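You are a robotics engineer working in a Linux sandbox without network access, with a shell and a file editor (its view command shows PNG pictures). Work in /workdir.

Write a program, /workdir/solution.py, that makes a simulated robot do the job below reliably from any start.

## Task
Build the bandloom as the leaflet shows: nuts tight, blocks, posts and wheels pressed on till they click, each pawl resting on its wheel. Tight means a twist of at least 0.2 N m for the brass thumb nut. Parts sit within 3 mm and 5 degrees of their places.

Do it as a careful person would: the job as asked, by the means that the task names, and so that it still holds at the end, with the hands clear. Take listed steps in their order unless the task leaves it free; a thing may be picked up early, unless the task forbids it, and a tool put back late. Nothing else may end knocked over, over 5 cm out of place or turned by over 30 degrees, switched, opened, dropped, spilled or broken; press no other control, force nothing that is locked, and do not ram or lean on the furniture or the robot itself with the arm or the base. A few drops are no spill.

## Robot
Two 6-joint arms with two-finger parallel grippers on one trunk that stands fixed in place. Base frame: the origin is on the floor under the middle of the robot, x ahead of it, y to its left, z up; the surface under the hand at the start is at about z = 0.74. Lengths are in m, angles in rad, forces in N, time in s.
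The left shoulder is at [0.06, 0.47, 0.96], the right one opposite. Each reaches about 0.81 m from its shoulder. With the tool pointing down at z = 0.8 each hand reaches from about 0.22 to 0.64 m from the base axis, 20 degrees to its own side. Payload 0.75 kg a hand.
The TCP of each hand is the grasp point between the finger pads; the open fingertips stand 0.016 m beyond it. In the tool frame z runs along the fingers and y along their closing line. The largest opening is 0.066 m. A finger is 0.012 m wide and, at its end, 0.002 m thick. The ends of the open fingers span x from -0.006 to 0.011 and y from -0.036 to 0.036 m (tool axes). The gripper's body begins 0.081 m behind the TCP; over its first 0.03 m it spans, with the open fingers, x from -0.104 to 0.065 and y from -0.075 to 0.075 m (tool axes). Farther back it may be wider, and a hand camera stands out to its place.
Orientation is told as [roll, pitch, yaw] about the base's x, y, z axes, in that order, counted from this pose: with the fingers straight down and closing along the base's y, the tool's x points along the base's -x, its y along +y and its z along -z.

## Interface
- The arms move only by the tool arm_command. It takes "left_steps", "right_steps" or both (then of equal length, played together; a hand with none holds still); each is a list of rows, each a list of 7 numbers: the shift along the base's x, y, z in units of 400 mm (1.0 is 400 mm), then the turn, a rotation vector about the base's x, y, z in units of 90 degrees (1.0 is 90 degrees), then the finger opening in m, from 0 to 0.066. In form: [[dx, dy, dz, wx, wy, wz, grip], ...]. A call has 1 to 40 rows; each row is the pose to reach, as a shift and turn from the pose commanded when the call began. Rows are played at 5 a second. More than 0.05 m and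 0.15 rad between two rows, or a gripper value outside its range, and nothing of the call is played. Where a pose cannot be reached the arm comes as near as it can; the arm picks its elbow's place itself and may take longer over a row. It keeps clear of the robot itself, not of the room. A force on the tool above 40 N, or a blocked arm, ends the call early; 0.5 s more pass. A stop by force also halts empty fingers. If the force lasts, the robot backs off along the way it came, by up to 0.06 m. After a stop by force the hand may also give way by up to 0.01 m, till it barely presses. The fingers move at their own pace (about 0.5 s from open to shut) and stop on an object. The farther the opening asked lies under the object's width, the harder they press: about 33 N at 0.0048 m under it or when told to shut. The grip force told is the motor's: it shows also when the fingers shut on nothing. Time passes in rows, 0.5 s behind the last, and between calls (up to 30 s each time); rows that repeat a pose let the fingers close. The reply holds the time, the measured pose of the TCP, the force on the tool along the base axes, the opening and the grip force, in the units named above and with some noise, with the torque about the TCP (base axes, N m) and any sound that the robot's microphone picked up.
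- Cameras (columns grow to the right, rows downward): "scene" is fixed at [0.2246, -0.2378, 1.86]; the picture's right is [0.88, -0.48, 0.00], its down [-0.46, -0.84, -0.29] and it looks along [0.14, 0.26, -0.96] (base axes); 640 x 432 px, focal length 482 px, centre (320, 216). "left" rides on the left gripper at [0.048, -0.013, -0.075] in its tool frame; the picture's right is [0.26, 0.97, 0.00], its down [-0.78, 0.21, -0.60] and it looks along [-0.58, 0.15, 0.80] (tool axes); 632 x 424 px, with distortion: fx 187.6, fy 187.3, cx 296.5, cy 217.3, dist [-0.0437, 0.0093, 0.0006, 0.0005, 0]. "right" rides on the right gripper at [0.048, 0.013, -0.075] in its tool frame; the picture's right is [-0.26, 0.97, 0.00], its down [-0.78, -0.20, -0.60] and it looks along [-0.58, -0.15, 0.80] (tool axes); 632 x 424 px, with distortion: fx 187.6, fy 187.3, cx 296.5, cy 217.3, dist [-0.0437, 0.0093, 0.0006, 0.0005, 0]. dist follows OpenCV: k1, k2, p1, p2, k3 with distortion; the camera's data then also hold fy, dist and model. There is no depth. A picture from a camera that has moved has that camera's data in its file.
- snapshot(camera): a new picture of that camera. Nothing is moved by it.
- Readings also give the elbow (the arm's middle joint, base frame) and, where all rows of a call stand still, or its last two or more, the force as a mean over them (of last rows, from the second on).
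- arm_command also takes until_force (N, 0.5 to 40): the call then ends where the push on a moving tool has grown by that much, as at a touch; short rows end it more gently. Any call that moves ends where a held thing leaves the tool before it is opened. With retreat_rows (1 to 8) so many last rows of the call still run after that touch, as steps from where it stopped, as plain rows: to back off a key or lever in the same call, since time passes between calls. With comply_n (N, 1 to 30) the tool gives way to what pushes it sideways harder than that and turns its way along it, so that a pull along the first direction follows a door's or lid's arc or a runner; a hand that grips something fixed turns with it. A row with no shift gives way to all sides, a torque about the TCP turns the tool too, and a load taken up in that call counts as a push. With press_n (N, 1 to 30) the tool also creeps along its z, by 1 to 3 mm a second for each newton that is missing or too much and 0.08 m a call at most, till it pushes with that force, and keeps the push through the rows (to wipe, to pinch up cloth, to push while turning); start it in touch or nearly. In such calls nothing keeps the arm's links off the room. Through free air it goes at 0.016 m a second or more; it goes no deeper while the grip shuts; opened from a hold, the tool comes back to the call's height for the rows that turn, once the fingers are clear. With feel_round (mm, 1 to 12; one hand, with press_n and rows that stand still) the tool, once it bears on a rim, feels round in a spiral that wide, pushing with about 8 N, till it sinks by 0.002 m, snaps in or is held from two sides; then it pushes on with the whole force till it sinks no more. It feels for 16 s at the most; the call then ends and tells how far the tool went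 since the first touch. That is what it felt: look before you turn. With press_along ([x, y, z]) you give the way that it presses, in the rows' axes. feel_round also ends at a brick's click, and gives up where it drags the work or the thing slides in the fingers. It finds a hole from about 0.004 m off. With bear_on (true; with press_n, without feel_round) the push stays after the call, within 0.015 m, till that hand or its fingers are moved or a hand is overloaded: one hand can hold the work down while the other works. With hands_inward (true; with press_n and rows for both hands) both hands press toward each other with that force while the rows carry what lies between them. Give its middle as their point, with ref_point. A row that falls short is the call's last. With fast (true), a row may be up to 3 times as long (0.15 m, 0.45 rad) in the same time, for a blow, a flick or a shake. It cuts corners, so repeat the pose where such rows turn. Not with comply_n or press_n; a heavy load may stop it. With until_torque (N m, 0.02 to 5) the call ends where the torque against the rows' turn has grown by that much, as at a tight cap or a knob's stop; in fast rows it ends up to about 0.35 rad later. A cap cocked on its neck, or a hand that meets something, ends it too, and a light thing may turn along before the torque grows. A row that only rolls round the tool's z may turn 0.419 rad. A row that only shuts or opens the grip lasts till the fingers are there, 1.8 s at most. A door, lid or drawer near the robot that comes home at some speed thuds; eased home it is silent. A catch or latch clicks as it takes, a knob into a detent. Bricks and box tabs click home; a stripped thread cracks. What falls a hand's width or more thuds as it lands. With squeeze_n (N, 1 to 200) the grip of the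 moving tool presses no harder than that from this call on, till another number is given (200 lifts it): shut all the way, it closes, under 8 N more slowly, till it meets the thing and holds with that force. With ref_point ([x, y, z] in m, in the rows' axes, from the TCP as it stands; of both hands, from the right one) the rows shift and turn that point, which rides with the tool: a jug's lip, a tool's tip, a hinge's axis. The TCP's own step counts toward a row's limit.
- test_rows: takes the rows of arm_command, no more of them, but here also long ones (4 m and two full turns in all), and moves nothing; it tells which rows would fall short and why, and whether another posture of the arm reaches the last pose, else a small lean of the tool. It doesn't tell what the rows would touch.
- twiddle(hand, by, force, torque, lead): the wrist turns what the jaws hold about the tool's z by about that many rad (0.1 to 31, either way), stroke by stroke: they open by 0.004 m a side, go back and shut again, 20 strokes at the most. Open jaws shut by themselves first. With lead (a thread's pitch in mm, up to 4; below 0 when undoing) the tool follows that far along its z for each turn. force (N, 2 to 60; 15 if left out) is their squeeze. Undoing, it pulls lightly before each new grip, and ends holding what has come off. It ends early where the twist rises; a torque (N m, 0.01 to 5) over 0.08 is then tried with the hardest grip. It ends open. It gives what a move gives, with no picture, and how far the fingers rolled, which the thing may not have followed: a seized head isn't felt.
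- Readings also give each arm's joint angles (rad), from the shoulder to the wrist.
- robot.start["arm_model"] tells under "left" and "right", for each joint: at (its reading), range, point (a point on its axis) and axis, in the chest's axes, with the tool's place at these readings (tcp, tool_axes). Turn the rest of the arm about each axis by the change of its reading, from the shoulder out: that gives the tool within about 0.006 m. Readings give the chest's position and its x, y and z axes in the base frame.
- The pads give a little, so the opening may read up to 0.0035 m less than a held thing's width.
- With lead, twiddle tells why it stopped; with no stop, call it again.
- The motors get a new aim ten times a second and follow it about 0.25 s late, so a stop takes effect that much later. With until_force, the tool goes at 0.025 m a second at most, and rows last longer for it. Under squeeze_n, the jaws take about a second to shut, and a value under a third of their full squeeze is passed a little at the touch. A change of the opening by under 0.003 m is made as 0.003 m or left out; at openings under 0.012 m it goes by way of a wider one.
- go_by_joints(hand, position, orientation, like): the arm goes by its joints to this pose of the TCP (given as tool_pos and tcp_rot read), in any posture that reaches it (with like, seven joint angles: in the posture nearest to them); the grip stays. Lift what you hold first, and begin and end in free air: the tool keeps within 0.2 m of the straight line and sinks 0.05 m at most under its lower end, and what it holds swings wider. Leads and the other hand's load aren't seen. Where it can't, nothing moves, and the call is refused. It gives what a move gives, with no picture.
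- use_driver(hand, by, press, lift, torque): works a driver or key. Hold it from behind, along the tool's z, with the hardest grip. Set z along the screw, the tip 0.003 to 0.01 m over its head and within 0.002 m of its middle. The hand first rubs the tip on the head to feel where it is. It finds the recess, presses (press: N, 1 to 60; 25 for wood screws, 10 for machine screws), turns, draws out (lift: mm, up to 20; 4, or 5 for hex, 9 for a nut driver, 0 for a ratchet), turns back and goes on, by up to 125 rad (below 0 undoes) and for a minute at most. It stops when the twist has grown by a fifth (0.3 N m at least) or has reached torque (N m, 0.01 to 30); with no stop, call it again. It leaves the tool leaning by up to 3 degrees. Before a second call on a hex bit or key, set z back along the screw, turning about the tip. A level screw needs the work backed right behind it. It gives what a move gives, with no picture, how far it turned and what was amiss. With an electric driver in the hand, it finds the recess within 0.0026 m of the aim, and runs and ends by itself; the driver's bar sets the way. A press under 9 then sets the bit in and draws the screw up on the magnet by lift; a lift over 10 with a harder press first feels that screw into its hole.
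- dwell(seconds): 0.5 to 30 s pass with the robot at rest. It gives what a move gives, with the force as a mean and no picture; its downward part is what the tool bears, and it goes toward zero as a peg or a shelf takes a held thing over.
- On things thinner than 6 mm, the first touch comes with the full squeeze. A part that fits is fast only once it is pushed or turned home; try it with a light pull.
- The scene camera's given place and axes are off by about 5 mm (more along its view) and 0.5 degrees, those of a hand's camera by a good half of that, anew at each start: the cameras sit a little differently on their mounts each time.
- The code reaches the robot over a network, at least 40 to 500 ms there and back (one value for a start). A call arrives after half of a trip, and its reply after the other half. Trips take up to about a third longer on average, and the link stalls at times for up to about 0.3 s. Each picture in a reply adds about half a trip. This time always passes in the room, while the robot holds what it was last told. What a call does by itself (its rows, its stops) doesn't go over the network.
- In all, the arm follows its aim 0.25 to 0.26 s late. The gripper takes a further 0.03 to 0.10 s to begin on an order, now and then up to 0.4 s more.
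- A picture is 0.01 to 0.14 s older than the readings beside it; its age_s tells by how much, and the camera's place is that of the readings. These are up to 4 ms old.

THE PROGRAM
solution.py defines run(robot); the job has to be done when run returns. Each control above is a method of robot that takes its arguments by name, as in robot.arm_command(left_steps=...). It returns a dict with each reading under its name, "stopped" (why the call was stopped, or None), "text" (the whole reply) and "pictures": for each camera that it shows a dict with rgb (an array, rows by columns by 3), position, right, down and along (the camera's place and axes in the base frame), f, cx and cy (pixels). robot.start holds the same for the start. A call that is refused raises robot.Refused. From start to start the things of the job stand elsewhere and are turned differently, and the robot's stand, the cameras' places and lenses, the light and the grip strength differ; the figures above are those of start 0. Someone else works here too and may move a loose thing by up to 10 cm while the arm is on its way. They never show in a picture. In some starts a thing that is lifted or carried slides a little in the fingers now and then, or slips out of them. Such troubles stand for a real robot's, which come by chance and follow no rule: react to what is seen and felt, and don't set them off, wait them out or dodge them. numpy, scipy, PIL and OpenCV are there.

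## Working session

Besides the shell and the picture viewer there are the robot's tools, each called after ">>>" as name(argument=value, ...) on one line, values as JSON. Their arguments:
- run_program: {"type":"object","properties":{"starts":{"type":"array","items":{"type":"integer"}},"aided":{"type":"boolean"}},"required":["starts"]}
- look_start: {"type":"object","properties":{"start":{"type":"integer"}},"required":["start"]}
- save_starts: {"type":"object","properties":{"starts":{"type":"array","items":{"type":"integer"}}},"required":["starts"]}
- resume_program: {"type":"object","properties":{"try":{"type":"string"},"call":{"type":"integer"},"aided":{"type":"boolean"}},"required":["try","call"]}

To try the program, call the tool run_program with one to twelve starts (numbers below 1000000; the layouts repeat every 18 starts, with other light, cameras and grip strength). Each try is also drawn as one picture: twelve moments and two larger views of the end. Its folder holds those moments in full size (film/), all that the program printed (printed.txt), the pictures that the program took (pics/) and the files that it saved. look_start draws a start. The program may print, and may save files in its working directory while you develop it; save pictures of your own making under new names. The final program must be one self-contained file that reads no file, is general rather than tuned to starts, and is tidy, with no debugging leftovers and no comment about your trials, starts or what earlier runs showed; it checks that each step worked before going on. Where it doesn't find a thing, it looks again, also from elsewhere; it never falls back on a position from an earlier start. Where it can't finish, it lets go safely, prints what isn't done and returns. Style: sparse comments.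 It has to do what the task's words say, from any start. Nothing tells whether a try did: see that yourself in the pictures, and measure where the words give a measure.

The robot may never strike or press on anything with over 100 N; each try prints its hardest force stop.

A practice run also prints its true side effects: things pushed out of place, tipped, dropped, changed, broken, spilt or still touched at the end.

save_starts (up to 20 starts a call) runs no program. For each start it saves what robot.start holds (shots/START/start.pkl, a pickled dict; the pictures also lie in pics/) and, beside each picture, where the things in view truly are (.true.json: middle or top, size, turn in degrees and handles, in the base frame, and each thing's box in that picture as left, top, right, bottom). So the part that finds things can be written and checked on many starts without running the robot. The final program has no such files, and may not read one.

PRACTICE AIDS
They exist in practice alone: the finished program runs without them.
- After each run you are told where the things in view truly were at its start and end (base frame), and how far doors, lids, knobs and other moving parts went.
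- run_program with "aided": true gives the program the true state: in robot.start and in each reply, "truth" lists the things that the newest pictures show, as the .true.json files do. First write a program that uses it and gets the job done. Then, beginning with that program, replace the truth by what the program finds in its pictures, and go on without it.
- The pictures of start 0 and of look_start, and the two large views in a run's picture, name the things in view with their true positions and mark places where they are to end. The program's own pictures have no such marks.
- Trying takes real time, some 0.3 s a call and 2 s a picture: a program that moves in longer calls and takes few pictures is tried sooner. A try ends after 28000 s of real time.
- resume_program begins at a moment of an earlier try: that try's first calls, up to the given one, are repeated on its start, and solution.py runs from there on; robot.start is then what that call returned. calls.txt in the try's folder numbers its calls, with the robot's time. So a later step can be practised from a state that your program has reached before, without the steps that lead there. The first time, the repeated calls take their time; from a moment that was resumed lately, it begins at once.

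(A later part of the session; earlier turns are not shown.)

>>> run_program(starts=[58,59,60,61,62,63,64,68,69,71,72,75])

```text
start 58: the program ran to its end; ended at 6773 s after 2466 calls; force stops 0; side effects: hl wheel2 on the floor; picture: runs/047_start58/film.png
truly, at the start (base frame, m): band loom base middle [0.525, 0.15, 0.779], turned -90.0 degrees; eared loom side middle [0.535, 0.577, 0.793], turned -14.0 degrees; plain loom side middle [0.49, 0.425, 0.786], turned 180.0 degrees; notched brace middle [0.555, -0.168, 0.76], turned 0.0 degrees; round warp beam middle [0.554, -0.051, 0.771], turned -90.0 degrees; notched brace middle [0.555, -0.214, 0.76], turned 0.0 degrees; round warp beam middle [0.554, -0.113, 0.771], turned -90.0 degrees; orange pawl middle [0.353, -0.212, 0.755], turned 180.0 degrees; orange pawl middle [0.302, -0.058, 0.746], turned 84.0 degrees; white rigid heddle middle [0.55, 0.347, 0.794], turned -90.0 degrees; yellow weft bobbin middle [0.462, -0.258, 0.776], turned -54.0 degrees; brass thumb nut middle [0.329, 0.152, 0.756], turned -16.0 degrees; brass thumb nut middle [0.383, 0.243, 0.756], turned 174.0 degrees; black ratchet wheel middle [0.352, -0.062, 0.763], turned -90.0 degrees; black ratchet wheel middle [0.352, -0.264, 0.763], turned -158.0 degrees; bearing block middle [0.409, -0.306, 0.751], turned 127.0 degrees
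truly, at the end (base frame, m): band loom base middle [0.429, 0.172, 0.779], turned -90.0 degrees; eared loom side middle [0.342, 0.173, 0.809], turned -90.0 degrees; plain loom side middle [0.465, 0.173, 0.802], turned 90.0 degrees; notched brace middle [0.408, 0.228, 0.806], turned 0.0 degrees; round warp beam middle [0.4, 0.058, 0.816], turned -90.0 degrees; notched brace middle [0.408, 0.118, 0.806], turned 0.0 degrees; round warp beam middle [0.401, 0.288, 0.816], turned -90.0 degrees; orange pawl middle [0.353, -0.211, 0.755], turned 180.0 degrees; orange pawl middle [0.302, -0.058, 0.746], turned 84.0 degrees; white rigid heddle middle [0.55, 0.348, 0.794], turned -90.0 degrees; yellow weft bobbin middle [0.461, -0.257, 0.776], turned -54.0 degrees; brass thumb nut middle [0.448, 0.172, 0.782], turned -23.0 degrees; brass thumb nut middle [0.368, 0.172, 0.782], turned -122.0 degrees; black ratchet wheel middle [0.302, 0.288, 0.816], turned -90.0 degrees; bearing block middle [0.326, 0.058, 0.839], turned -91.0 degrees; bearing block middle [0.49, 0.288, 0.839], turned -90.0 degrees
undone ['wheel', 'pawl', 'pawl', 'post', 'post', 'bobbin', 'heddle']

start 59: the program ran to its end; ended at 3483 s after 1454 calls; force stops 0; side effects: none; picture: runs/047_start59/film.png
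truly, at the start (base frame, m): band loom base middle [0.526, 0.1, 0.779], turned -90.0 degrees; eared loom side middle [0.49, 0.489, 0.793], turned 180.0 degrees; plain loom side middle [0.49, 0.375, 0.786], turned 180.0 degrees; notched brace middle [0.555, -0.218, 0.76], turned 0.0 degrees; round warp beam middle [0.554, -0.101, 0.771], turned -90.0 degrees; notched brace middle [0.67, -0.279, 0.76], turned 5.0 degrees; round warp beam middle [0.554, -0.163, 0.771], turned -90.0 degrees; orange pawl middle [0.353, -0.262, 0.755], turned -180.0 degrees; orange pawl middle [0.428, -0.357, 0.751], turned -75.0 degrees; white rigid heddle middle [0.55, 0.297, 0.794], turned -90.0 degrees; yellow weft bobbin middle [0.348, -0.114, 0.776], turned 153.0 degrees; brass thumb nut middle [0.352, 0.129, 0.756], turned 165.0 degrees; brass thumb nut middle [0.3, 0.35, 0.747], turned -165.0 degrees; black ratchet wheel middle [0.32, 0.069, 0.763], turned -75.0 degrees; black ratchet wheel middle [0.308, -0.192, 0.761], turned 118.0 degrees; bearing block middle [0.369, -0.187, 0.756], turned 54.0 degrees
truly, at the end (base frame, m): band loom base middle [0.436, 0.107, 0.779], turned -87.0 degrees; eared loom side middle [0.35, 0.103, 0.809], turned -87.0 degrees; plain loom side middle [0.472, 0.109, 0.802], turned 93.0 degrees; notched brace middle [0.413, 0.161, 0.806], turned 3.0 degrees; round warp beam middle [0.414, -0.009, 0.816], turned -87.0 degrees; notched brace middle [0.418, 0.051, 0.806], turned 3.0 degrees; round warp beam middle [0.403, 0.221, 0.816], turned 93.0 degrees; orange pawl middle [0.315, 0.2, 0.844], turned 93.0 degrees; orange pawl middle [0.324, 0.003, 0.844], turned -87.0 degrees; white rigid heddle middle [0.413, 0.106, 0.84], turned -87.0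 degrees; yellow weft bobbin middle [0.534, 0.041, 0.792], turned -168.0 degrees; brass thumb nut middle [0.456, 0.108, 0.782], turned -100.0 degrees; brass thumb nut middle [0.376, 0.104, 0.782], turned 19.0 degrees; black ratchet wheel middle [0.304, 0.215, 0.816], turned -87.0 degrees; black ratchet wheel middle [0.315, -0.014, 0.816], turned 93.0 degrees; bearing block middle [0.339, -0.013, 0.839], turned -87.0 degrees
undone []

start 60: the program ran to its end; ended at 3200 s after 1466 calls; force stops 0; side effects: none; picture: runs/047_start60/film.png
truly, at the start (base frame, m): band loom base middle [0.526, 0.198, 0.779], turned -90.0 degrees; eared loom side middle [0.428, 0.659, 0.791], turned -18.0 degrees; plain loom side middle [0.488, 0.473, 0.786], turned -180.0 degrees; notched brace middle [0.557, -0.12, 0.76], turned 0.0 degrees; round warp beam middle [0.556, -0.003, 0.771], turned -90.0 degrees; notched brace middle [0.558, -0.166, 0.76], turned 0.0 degrees; round warp beam middle [0.556, -0.065, 0.771], turned -90.0 degrees; orange pawl middle [0.356, -0.165, 0.755], turned -180.0 degrees; orange pawl middle [0.31, -0.081, 0.753], turned -132.0 degrees; white rigid heddle middle [0.549, 0.395, 0.794], turned -90.0 degrees; yellow weft bobbin middle [0.398, -0.092, 0.776], turned 123.0 degrees; brass thumb nut middle [0.344, 0.394, 0.756], turned -90.0 degrees; brass thumb nut middle [0.401, 0.394, 0.756], turned -90.0 degrees; black ratchet wheel middle [0.342, 0.263, 0.763], turned -113.0 degrees; black ratchet wheel middle [0.341, 0.069, 0.763], turned -7.0 degrees; bearing block middle [0.35, -0.028, 0.756], turned 26.0 degrees
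truly, at the end (base frame, m): band loom base middle [0.459, 0.218, 0.779], turned -89.0 degrees; eared loom side middle [0.373, 0.216, 0.809], turned -89.0 degrees; plain loom side middle [0.496, 0.219, 0.802], turned 91.0 degrees; notched brace middle [0.44, 0.163, 0.806], turned 1.0 degrees; round warp beam middle [0.434, 0.102, 0.816], turned -89.0 degrees; notched brace middle [0.438, 0.273, 0.806], turned 1.0 degrees; round warp beam middle [0.43, 0.332, 0.816], turned 91.0 degrees; orange pawl middle [0.341, 0.314, 0.844], turned 91.0 degrees; orange pawl middle [0.345, 0.117, 0.844], turned -89.0 degrees; white rigid heddle middle [0.437, 0.218, 0.84], turned -89.0 degrees; yellow weft bobbin middle [0.557, 0.15, 0.792], turned -154.0 degrees; brass thumb nut middle [0.399, 0.217, 0.782], turned -74.0 degrees; brass thumb nut middle [0.479, 0.218, 0.782], turned -10.0 degrees; black ratchet wheel middle [0.331, 0.33, 0.816], turned 91.0 degrees; black ratchet wheel middle [0.335, 0.1, 0.816], turned 91.0 degrees; bearing block middle [0.355, 0.331, 0.839], turned 90.0 degrees
undone []

start 61: the program ran to its end; ended at 3538 s after 1579 calls; force stops 0; side effects: none; picture: runs/047_start61/film.png
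truly, at the start (base frame, m): band loom base middle [0.525, 0.2, 0.779], turned -90.0 degrees; eared loom side middle [0.539, 0.639, 0.793], turned 16.0 degrees; plain loom side middle [0.49, 0.475, 0.786], turned 180.0 degrees; notched brace middle [0.555, -0.118, 0.76], turned 0.0 degrees; round warp beam middle [0.554, -0.001, 0.771], turned -90.0 degrees; notched brace middle [0.555, -0.164, 0.76], turned 0.0 degrees; round warp beam middle [0.554, -0.063, 0.771], turned -90.0 degrees; orange pawl middle [0.353, -0.162, 0.755], turned -180.0 degrees; orange pawl middle [0.306, -0.231, 0.746], turned -72.0 degrees; white rigid heddle middle [0.55, 0.397, 0.794], turned -90.0 degrees; yellow weft bobbin middle [0.404, -0.272, 0.755], turned -166.0 degrees; brass thumb nut middle [0.344, 0.273, 0.756], turned -89.0 degrees; brass thumb nut middle [0.348, 0.347, 0.756], turned 42.0 degrees; black ratchet wheel middle [0.365, 0.032, 0.763], turned -143.0 degrees; black ratchet wheel middle [0.35, 0.173, 0.763], turned 53.0 degrees; bearing block middle [0.358, -0.075, 0.756], turned 27.0 degrees
truly, at the end (base frame, m): band loom base middle [0.483, 0.206, 0.779], turned -102.0 degrees; eared loom side middle [0.398, 0.225, 0.809], turned -103.0 degrees; plain loom side middle [0.518, 0.199, 0.802], turned 78.0 degrees; notched brace middle [0.474, 0.265, 0.806], turned -12.0 degrees; round warp beam middle [0.431, 0.1, 0.816], turned -102.0 degrees; notched brace middle [0.451, 0.157, 0.806], turned -13.0 degrees; round warp beam middle [0.481, 0.325, 0.816], turned 78.0 degrees; orange pawl middle [0.346, 0.136, 0.844], turned -102.0 degrees; orange pawl middle [0.391, 0.328, 0.844], turned 77.0 degrees; white rigid heddle middle [0.464, 0.211, 0.84], turned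 -103.0 degrees; yellow weft bobbin middle [0.561, 0.118, 0.792], turned 133.0 degrees; brass thumb nut middle [0.502, 0.202, 0.782], turned 170.0 degrees; brass thumb nut middle [0.424, 0.219, 0.782], turned -120.0 degrees; black ratchet wheel middle [0.334, 0.121, 0.816], turned 78.0 degrees; black ratchet wheel middle [0.384, 0.346, 0.816], turned 78.0 degrees; bearing block middle [0.567, 0.306, 0.839], turned -102.0 degrees
undone []

start 62: the program ran to its end; ended at 2870 s after 1354 calls; force stops 0; side effects: none; picture: runs/047_start62/film.png
truly, at the start (base frame, m): band loom base middle [0.525, 0.2, 0.779], turned -90.0 degrees; eared loom side middle [0.433, 0.667, 0.792], turned -48.0 degrees; plain loom side middle [0.49, 0.475, 0.786], turned -180.0 degrees; notched brace middle [0.555, -0.118, 0.76], turned 0.0 degrees; round warp beam middle [0.554, -0.001, 0.771], turned -90.0 degrees; notched brace middle [0.555, -0.164, 0.76], turned 0.0 degrees; round warp beam middle [0.554, -0.063, 0.771], turned -90.0 degrees; orange pawl middle [0.353, -0.162, 0.755], turned -180.0 degrees; orange pawl middle [0.419, -0.234, 0.755], turned 14.0 degrees; white rigid heddle middle [0.55, 0.397, 0.794], turned -90.0 degrees; yellow weft bobbin middle [0.478, -0.216, 0.776], turned -90.0 degrees; brass thumb nut middle [0.333, 0.262, 0.756], turned -147.0 degrees; brass thumb nut middle [0.305, 0.2, 0.749], turned -46.0 degrees; black ratchet wheel middle [0.308, 0.009, 0.761], turned 40.0 degrees; black ratchet wheel middle [0.303, -0.107, 0.76], turned 97.0 degrees; bearing block middle [0.343, -0.202, 0.756], turned 102.0 degrees
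truly, at the end (base frame, m): band loom base middle [0.488, 0.222, 0.779], turned -94.0 degrees; eared loom side middle [0.402, 0.229, 0.809], turned -94.0 degrees; plain loom side middle [0.524, 0.219, 0.802], turned 86.0 degrees; notched brace middle [0.471, 0.279, 0.806], turned -4.0 degrees; round warp beam middle [0.47, 0.339, 0.816], turned -95.0 degrees; notched brace middle [0.463, 0.169, 0.806], turned 176.0 degrees; round warp beam middle [0.451, 0.11, 0.816], turned -95.0 degrees; orange pawl middle [0.366, 0.133, 0.844], turned -94.0 degrees; orange pawl middle [0.378, 0.33, 0.844], turned 86.0 degrees; white rigid heddle middle [0.468, 0.223, 0.84], turned -94.0 degrees; yellow weft bobbin middle [0.578, 0.145, 0.792], turned -96.0 degrees; brass thumb nut middle [0.427, 0.226, 0.782], turned 70.0 degrees; brass thumb nut middle [0.507, 0.221, 0.782], turned -117.0 degrees; black ratchet wheel middle [0.371, 0.347, 0.816], turned 85.0 degrees; black ratchet wheel middle [0.353, 0.118, 0.816], turned 85.0 degrees; bearing block middle [0.541, 0.103, 0.839], turned 85.0 degrees
undone []

start 63: the program ran to its end; ended at 3297 s after 1495 calls; force stops 0; side effects: none; picture: runs/047_start63/film.png
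truly, at the start (base frame, m): band loom base middle [0.5, 0.104, 0.779], turned 3.0 degrees; eared loom side middle [0.44, 0.602, 0.792], turned -158.0 degrees; plain loom side middle [0.49, 0.425, 0.786], turned -180.0 degrees; notched brace middle [0.555, -0.168, 0.76], turned 0.0 degrees; round warp beam middle [0.554, -0.051, 0.771], turned -90.0 degrees; notched brace middle [0.555, -0.214, 0.76], turned 0.0 degrees; round warp beam middle [0.554, -0.113, 0.771], turned -90.0 degrees; orange pawl middle [0.353, -0.212, 0.755], turned -180.0 degrees; orange pawl middle [0.371, -0.278, 0.755], turned 125.0 degrees; white rigid heddle middle [0.55, 0.347, 0.794], turned -90.0 degrees; yellow weft bobbin middle [0.464, -0.309, 0.767], turned -117.0 degrees; brass thumb nut middle [0.329, 0.276, 0.756], turned 153.0 degrees; brass thumb nut middle [0.443, 0.289, 0.756], turned 79.0 degrees; black ratchet wheel middle [0.352, -0.062, 0.763], turned -90.0 degrees; black ratchet wheel middle [0.327, -0.148, 0.763], turned 20.0 degrees; bearing block middle [0.418, -0.05, 0.766], turned -90.0 degrees
truly, at the end (base frame, m): band loom base middle [0.481, 0.191, 0.779], turned -6.0 degrees; eared loom side middle [0.472, 0.105, 0.809], turned -5.0 degrees; plain loom side middle [0.484, 0.227, 0.802], turned 175.0 degrees; notched brace middle [0.424, 0.175, 0.806], turned 85.0 degrees; round warp beam middle [0.592, 0.153, 0.816], turned -6.0 degrees; notched brace middle [0.533, 0.165, 0.806], turned 85.0 degrees; round warp beam middle [0.363, 0.173, 0.816], turned -5.0 degrees; orange pawl middle [0.372, 0.085, 0.844], turned 175.0 degrees; orange pawl middle [0.568, 0.066, 0.846], turned -5.0 degrees; white rigid heddle middle [0.479, 0.17, 0.84], turned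 -5.0 degrees; yellow weft bobbin middle [0.56, 0.279, 0.792], turned -131.0 degrees; brass thumb nut middle [0.475, 0.131, 0.782], turned -68.0 degrees; brass thumb nut middle [0.482, 0.211, 0.782], turned 94.0 degrees; black ratchet wheel middle [0.354, 0.074, 0.816], turned 175.0 degrees; black ratchet wheel middle [0.583, 0.055, 0.816], turned 174.0 degrees; bearing block middle [0.372, 0.263, 0.839], turned -5.0 degrees
undone []

start 64: the program ran to its end; ended at 4744 s after 1744 calls; force stops 0; side effects: none; picture: runs/047_start64/film.png
truly, at the start (base frame, m): band loom base middle [0.526, 0.2, 0.779], turned -90.0 degrees; eared loom side middle [0.49, 0.589, 0.793], turned 180.0 degrees; plain loom side middle [0.49, 0.475, 0.786], turned 180.0 degrees; notched brace middle [0.555, -0.118, 0.76], turned 0.0 degrees; round warp beam middle [0.554, -0.001, 0.771], turned -90.0 degrees; notched brace middle [0.575, -0.164, 0.76], turned -171.0 degrees; round warp beam middle [0.554, -0.063, 0.771], turned -90.0 degrees; orange pawl middle [0.353, -0.162, 0.755], turned -180.0 degrees; orange pawl middle [0.634, -0.258, 0.746], turned -4.0 degrees; white rigid heddle middle [0.55, 0.397, 0.794], turned -90.0 degrees; yellow weft bobbin middle [0.478, -0.216, 0.776], turned -90.0 degrees; brass thumb nut middle [0.332, 0.316, 0.756], turned -59.0 degrees; brass thumb nut middle [0.393, 0.384, 0.756], turned 0.0 degrees; black ratchet wheel middle [0.306, -0.072, 0.761], turned -23.0 degrees; black ratchet wheel middle [0.323, 0.067, 0.763], turned -164.0 degrees; bearing block middle [0.309, 0.188, 0.753], turned 0.0 degrees
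truly, at the end (base frame, m): band loom base middle [0.433, 0.198, 0.779], turned -90.0 degrees; eared loom side middle [0.346, 0.198, 0.809], turned -90.0 degrees; plain loom side middle [0.469, 0.198, 0.802], turned 90.0 degrees; notched brace middle [0.412, 0.253, 0.806], turned 0.0 degrees; round warp beam middle [0.405, 0.084, 0.816], turned -90.0 degrees; notched brace middle [0.412, 0.143, 0.806], turned 180.0 degrees; round warp beam middle [0.405, 0.313, 0.816], turned 90.0 degrees; orange pawl middle [0.353, -0.162, 0.755], turned 180.0 degrees; orange pawl middle [0.634, -0.258, 0.746], turned -4.0 degrees; white rigid heddle middle [0.55, 0.397, 0.794], turned -90.0 degrees; yellow weft bobbin middle [0.478, -0.216, 0.776], turned -90.0 degrees; brass thumb nut middle [0.452, 0.198, 0.782], turned -101.0 degrees; brass thumb nut middle [0.372, 0.198, 0.782], turned -159.0 degrees; black ratchet wheel middle [0.305, -0.072, 0.761], turned -23.0 degrees; black ratchet wheel middle [0.479, -0.314, 0.754], turned -149.0 degrees; bearing block middle [0.302, 0.188, 0.751], turned 0.0 degrees
undone ['block', 'wheel', 'wheel', 'pawl', 'pawl', 'post', 'post', 'bobbin', 'heddle']

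start 68: the program ran to its end; ended at 3668 s after 1751 calls; force stops 0; side effects: none; picture: runs/047_start68/film.png
truly, at the start (base frame, m): band loom base middle [0.525, 0.1, 0.779], turned -90.0 degrees; eared loom side middle [0.477, 0.497, 0.793], turned 0.0 degrees; plain loom side middle [0.49, 0.375, 0.786], turned -180.0 degrees; notched brace middle [0.555, -0.218, 0.76], turned 0.0 degrees; round warp beam middle [0.554, -0.101, 0.771], turned -90.0 degrees; notched brace middle [0.555, -0.264, 0.76], turned 0.0 degrees; round warp beam middle [0.554, -0.163, 0.771], turned -90.0 degrees; orange pawl middle [0.353, -0.262, 0.755], turned -180.0 degrees; orange pawl middle [0.305, -0.327, 0.746], turned 84.0 degrees; white rigid heddle middle [0.55, 0.297, 0.794], turned -90.0 degrees; yellow weft bobbin middle [0.398, -0.359, 0.767], turned -114.0 degrees; brass thumb nut middle [0.37, 0.124, 0.756], turned 169.0 degrees; brass thumb nut middle [0.365, 0.212, 0.756], turned -154.0 degrees; black ratchet wheel middle [0.343, -0.18, 0.763], turned -29.0 degrees; black ratchet wheel middle [0.356, 0.058, 0.763], turned -50.0 degrees; bearing block middle [0.31, -0.097, 0.754], turned -90.0 degrees
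truly, at the end (base frame, m): band loom base middle [0.402, 0.089, 0.78], turned -96.0 degrees; eared loom side middle [0.316, 0.097, 0.809], turned -96.0 degrees; plain loom side middle [0.438, 0.085, 0.803], turned 84.0 degrees; notched brace middle [0.386, 0.146, 0.806], turned 174.0 degrees; round warp beam middle [0.363, -0.023, 0.815], turned -92.0 degrees; notched brace middle [0.375, 0.036, 0.805], turned -6.0 degrees; round warp beam middle [0.385, 0.206, 0.817], turned -86.0 degrees; orange pawl middle [0.295, 0.198, 0.844], turned 85.0 degrees; orange pawl middle [0.274, 0.002, 0.842], turned -96.0 degrees; white rigid heddle middle [0.381, 0.091, 0.84], turned -96.0 degrees; yellow weft bobbin middle [0.49, 0.009, 0.793], turned -27.0 degrees; brass thumb nut middle [0.342, 0.095, 0.781], turned 133.0 degrees; brass thumb nut middle [0.421, 0.087, 0.782], turned 109.0 degrees; black ratchet wheel middle [0.287, 0.215, 0.816], turned -96.0 degrees; black ratchet wheel middle [0.264, -0.014, 0.814], turned -94.0 degrees; bearing block middle [0.288, -0.016, 0.837], turned 84.0 degrees
undone []

start 69: the program ran to its end; ended at 4140 s after 1903 calls; force stops 0; side effects: none; picture: runs/047_start69/film.png
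truly, at the start (base frame, m): band loom base middle [0.525, 0.2, 0.779], turned -90.0 degrees; eared loom side middle [0.541, 0.593, 0.793], turned 5.0 degrees; plain loom side middle [0.49, 0.475, 0.786], turned 180.0 degrees; notched brace middle [0.555, -0.118, 0.76], turned 0.0 degrees; round warp beam middle [0.554, -0.001, 0.771], turned -90.0 degrees; notched brace middle [0.555, -0.164, 0.76], turned 0.0 degrees; round warp beam middle [0.554, -0.063, 0.771], turned -90.0 degrees; orange pawl middle [0.353, -0.162, 0.755], turned 180.0 degrees; orange pawl middle [0.343, -0.205, 0.755], turned -157.0 degrees; white rigid heddle middle [0.55, 0.397, 0.794], turned -90.0 degrees; yellow weft bobbin middle [0.478, -0.216, 0.776], turned -90.0 degrees; brass thumb nut middle [0.377, 0.306, 0.756], turned 27.0 degrees; brass thumb nut middle [0.32, 0.268, 0.756], turned 123.0 degrees; black ratchet wheel middle [0.357, 0.021, 0.763], turned -18.0 degrees; black ratchet wheel middle [0.341, 0.178, 0.763], turned 57.0 degrees; bearing block middle [0.423, -0.029, 0.756], turned -92.0 degrees
truly, at the end (base frame, m): band loom base middle [0.479, 0.219, 0.779], turned -94.0 degrees; eared loom side middle [0.393, 0.225, 0.809], turned -94.0 degrees; plain loom side middle [0.515, 0.216, 0.802], turned 86.0 degrees; notched brace middle [0.463, 0.275, 0.806], turned -4.0 degrees; round warp beam middle [0.443, 0.106, 0.816], turned -94.0 degrees; notched brace middle [0.455, 0.165, 0.806], turned 176.0 degrees; round warp beam middle [0.46, 0.336, 0.816], turned 86.0 degrees; orange pawl middle [0.357, 0.129, 0.844], turned -94.0 degrees; orange pawl middle [0.37, 0.326, 0.846], turned 86.0 degrees; white rigid heddle middle [0.46, 0.22, 0.84], turned -94.0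 degrees; yellow weft bobbin middle [0.569, 0.142, 0.792], turned -162.0 degrees; brass thumb nut middle [0.498, 0.217, 0.782], turned 143.0 degrees; brass thumb nut middle [0.419, 0.223, 0.782], turned -7.0 degrees; black ratchet wheel middle [0.361, 0.342, 0.816], turned 86.0 degrees; black ratchet wheel middle [0.344, 0.113, 0.816], turned 86.0 degrees; bearing block middle [0.385, 0.341, 0.839], turned -94.0 degrees
undone []

start 71: the program ran to its end; ended at 3057 s after 1336 calls; force stops 0; side effects: none; picture: runs/047_start71/film.png
truly, at the start (base frame, m): band loom base middle [0.486, 0.225, 0.779], turned -173.0 degrees; eared loom side middle [0.485, 0.654, 0.792], turned 17.0 degrees; plain loom side middle [0.49, 0.475, 0.786], turned -180.0 degrees; notched brace middle [0.555, -0.118, 0.76], turned 0.0 degrees; round warp beam middle [0.554, -0.001, 0.771], turned -90.0 degrees; notched brace middle [0.555, -0.164, 0.76], turned 0.0 degrees; round warp beam middle [0.554, -0.063, 0.771], turned -90.0 degrees; orange pawl middle [0.353, -0.162, 0.755], turned 180.0 degrees; orange pawl middle [0.353, -0.212, 0.755], turned -180.0 degrees; white rigid heddle middle [0.55, 0.397, 0.794], turned -90.0 degrees; yellow weft bobbin middle [0.478, -0.216, 0.776], turned -90.0 degrees; brass thumb nut middle [0.303, 0.435, 0.748], turned 138.0 degrees; brass thumb nut middle [0.4, 0.415, 0.756], turned 95.0 degrees; black ratchet wheel middle [0.352, -0.012, 0.763], turned -90.0 degrees; black ratchet wheel middle [0.305, -0.093, 0.761], turned 153.0 degrees; bearing block middle [0.393, 0.045, 0.756], turned -132.0 degrees
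truly, at the end (base frame, m): band loom base middle [0.47, 0.206, 0.779], turned 177.0 degrees; eared loom side middle [0.474, 0.292, 0.809], turned 177.0 degrees; plain loom side middle [0.468, 0.17, 0.802], turned -3.0 degrees; notched brace middle [0.526, 0.223, 0.806], turned -93.0 degrees; round warp beam middle [0.586, 0.228, 0.816], turned 177.0 degrees; notched brace middle [0.416, 0.229, 0.806], turned -93.0 degrees; round warp beam middle [0.356, 0.241, 0.816], turned 177.0 degrees; orange pawl middle [0.377, 0.326, 0.844], turned 177.0 degrees; orange pawl middle [0.574, 0.317, 0.844], turned -4.0 degrees; white rigid heddle middle [0.549, 0.397, 0.794], turned -90.0 degrees; yellow weft bobbin middle [0.477, -0.215, 0.776], turned -90.0 degrees; brass thumb nut middle [0.473, 0.266, 0.782], turned 47.0 degrees; brass thumb nut middle [0.469, 0.186, 0.782], turned 15.0 degrees; black ratchet wheel middle [0.361, 0.34, 0.816], turned -3.0 degrees; black ratchet wheel middle [0.591, 0.327, 0.816], turned -3.0 degrees; bearing block middle [0.582, 0.139, 0.839], turned -3.0 degrees
undone ['post', 'bobbin', 'heddle']

start 72: the program ran to its end; ended at 3194 s after 1556 calls; force stops 0; side effects: none; picture: runs/047_start72/film.png
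truly, at the start (base frame, m): band loom base middle [0.53, 0.092, 0.779], turned -90.0 degrees; eared loom side middle [0.431, 0.501, 0.793], turned 174.0 degrees; plain loom side middle [0.495, 0.367, 0.786], turned 180.0 degrees; notched brace middle [0.559, -0.226, 0.76], turned 0.0 degrees; round warp beam middle [0.558, -0.109, 0.771], turned -90.0 degrees; notched brace middle [0.593, -0.264, 0.76], turned -4.0 degrees; round warp beam middle [0.558, -0.171, 0.771], turned -90.0 degrees; orange pawl middle [0.357, -0.269, 0.755], turned 180.0 degrees; orange pawl middle [0.394, -0.363, 0.752], turned -107.0 degrees; white rigid heddle middle [0.555, 0.289, 0.794], turned -90.0 degrees; yellow weft bobbin middle [0.444, -0.389, 0.755], turned 178.0 degrees; brass thumb nut middle [0.359, 0.233, 0.756], turned 171.0 degrees; brass thumb nut middle [0.311, 0.344, 0.749], turned 175.0 degrees; black ratchet wheel middle [0.313, 0.107, 0.762], turned 105.0 degrees; black ratchet wheel middle [0.334, -0.192, 0.763], turned -144.0 degrees; bearing block middle [0.38, -0.073, 0.756], turned 170.0 degrees
truly, at the end (base frame, m): band loom base middle [0.445, 0.112, 0.779], turned -95.0 degrees; eared loom side middle [0.359, 0.119, 0.809], turned -95.0 degrees; plain loom side middle [0.481, 0.108, 0.802], turned 85.0 degrees; notched brace middle [0.429, 0.168, 0.806], turned -5.0 degrees; round warp beam middle [0.407, -0.001, 0.816], turned -95.0 degrees; notched brace middle [0.42, 0.059, 0.806], turned -5.0 degrees; round warp beam middle [0.428, 0.228, 0.816], turned -95.0 degrees; orange pawl middle [0.339, 0.22, 0.844], turned 85.0 degrees; orange pawl middle [0.32, 0.024, 0.844], turned -95.0 degrees; white rigid heddle middle [0.425, 0.113, 0.84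], turned -96.0 degrees; yellow weft bobbin middle [0.533, 0.033, 0.792], turned 16.0 degrees; brass thumb nut middle [0.464, 0.11, 0.782], turned -69.0 degrees; brass thumb nut middle [0.384, 0.117, 0.782], turned -140.0 degrees; black ratchet wheel middle [0.33, 0.237, 0.816], turned 85.0 degrees; black ratchet wheel middle [0.308, 0.008, 0.816], turned 85.0 degrees; bearing block middle [0.495, -0.009, 0.839], turned -96.0 degrees
undone []

start 75: the program ran to its end; ended at 3400 s after 1611 calls; force stops 0; side effects: none; picture: runs/047_start75/film.png
truly, at the start (base frame, m): band loom base middle [0.526, 0.2, 0.779], turned -90.0 degrees; eared loom side middle [0.535, 0.632, 0.793], turned 29.0 degrees; plain loom side middle [0.49, 0.475, 0.786], turned 180.0 degrees; notched brace middle [0.555, -0.118, 0.76], turned 0.0 degrees; round warp beam middle [0.554, -0.001, 0.771], turned -90.0 degrees; notched brace middle [0.554, -0.151, 0.76], turned -175.0 degrees; round warp beam middle [0.554, -0.063, 0.771], turned -90.0 degrees; orange pawl middle [0.353, -0.162, 0.755], turned -180.0 degrees; orange pawl middle [0.406, -0.255, 0.752], turned -101.0 degrees; white rigid heddle middle [0.55, 0.397, 0.794], turned -90.0 degrees; yellow weft bobbin middle [0.478, -0.216, 0.776], turned -90.0 degrees; brass thumb nut middle [0.306, 0.387, 0.75], turned -145.0 degrees; brass thumb nut middle [0.325, 0.313, 0.756], turned 100.0 degrees; black ratchet wheel middle [0.322, -0.09, 0.763], turned 69.0 degrees; black ratchet wheel middle [0.307, 0.147, 0.761], turned -121.0 degrees; bearing block middle [0.369, 0.089, 0.756], turned 0.0 degrees
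truly, at the end (base frame, m): band loom base middle [0.467, 0.22, 0.779], turned -96.0 degrees; eared loom side middle [0.381, 0.228, 0.809], turned -96.0 degrees; plain loom side middle [0.503, 0.216, 0.802], turned 85.0 degrees; notched brace middle [0.452, 0.277, 0.806], turned -5.0 degrees; round warp beam middle [0.429, 0.108, 0.816], turned -95.0 degrees; notched brace middle [0.441, 0.168, 0.806], turned -5.0 degrees; round warp beam middle [0.451, 0.337, 0.816], turned 84.0 degrees; orange pawl middle [0.36, 0.33, 0.844], turned 84.0 degrees; orange pawl middle [0.34, 0.133, 0.844], turned -96.0 degrees; white rigid heddle middle [0.447, 0.222, 0.84], turned -96.0 degrees; yellow weft bobbin middle [0.555, 0.141, 0.792], turned -162.0 degrees; brass thumb nut middle [0.407, 0.226, 0.782], turned -151.0 degrees; brass thumb nut middle [0.486, 0.218, 0.782], turned 114.0 degrees; black ratchet wheel middle [0.352, 0.346, 0.816], turned -96.0 degrees; black ratchet wheel middle [0.33, 0.117, 0.816], turned 85.0 degrees; bearing block middle [0.539, 0.329, 0.839], turned -95.0 degrees
undone []
```

```bash
cd /workdir; ls; wc -l src/*.py; cat dev/seg.sh; for s in 58 64 71 68; do wc -l runs/047_start$s/trace.txt; done
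```

```text
build
build.py
dev
pics
runs
shots
solution.py
src
start0
   276 src/a_geom.py
   198 src/b_parts.py
   246 src/c_see.py
   230 src/d_arm.py
   118 src/e_calibrate.py
   357 src/f_find.py
   113 src/g_room.py
   220 src/h_plan.py
   357 src/i_eyes.py
   228 src/j_hands.py
   362 src/k_build.py
    74 src/l_run.py
  2779 total
#!/bin/bash
# seg.sh RUN START a b [width]
awk -v a=$3 -v b=$4 '{n=substr($1,2)+0; if(substr($1,1,1)=="[" && n>=a && n<=b) print}' /workdir/runs/$(printf %03d $1)_start$2/trace.txt | grep -v "  loom [0-9]\|== checkpoint" | sed -e 's/array(//g; s/np.float64//g; s/  */ /g' | cut -c1-${5:-120}
1406 runs/047_start58/trace.txt
1004 runs/047_start64/trace.txt
924 runs/047_start71/trace.txt
1212 runs/047_start68/trace.txt
```

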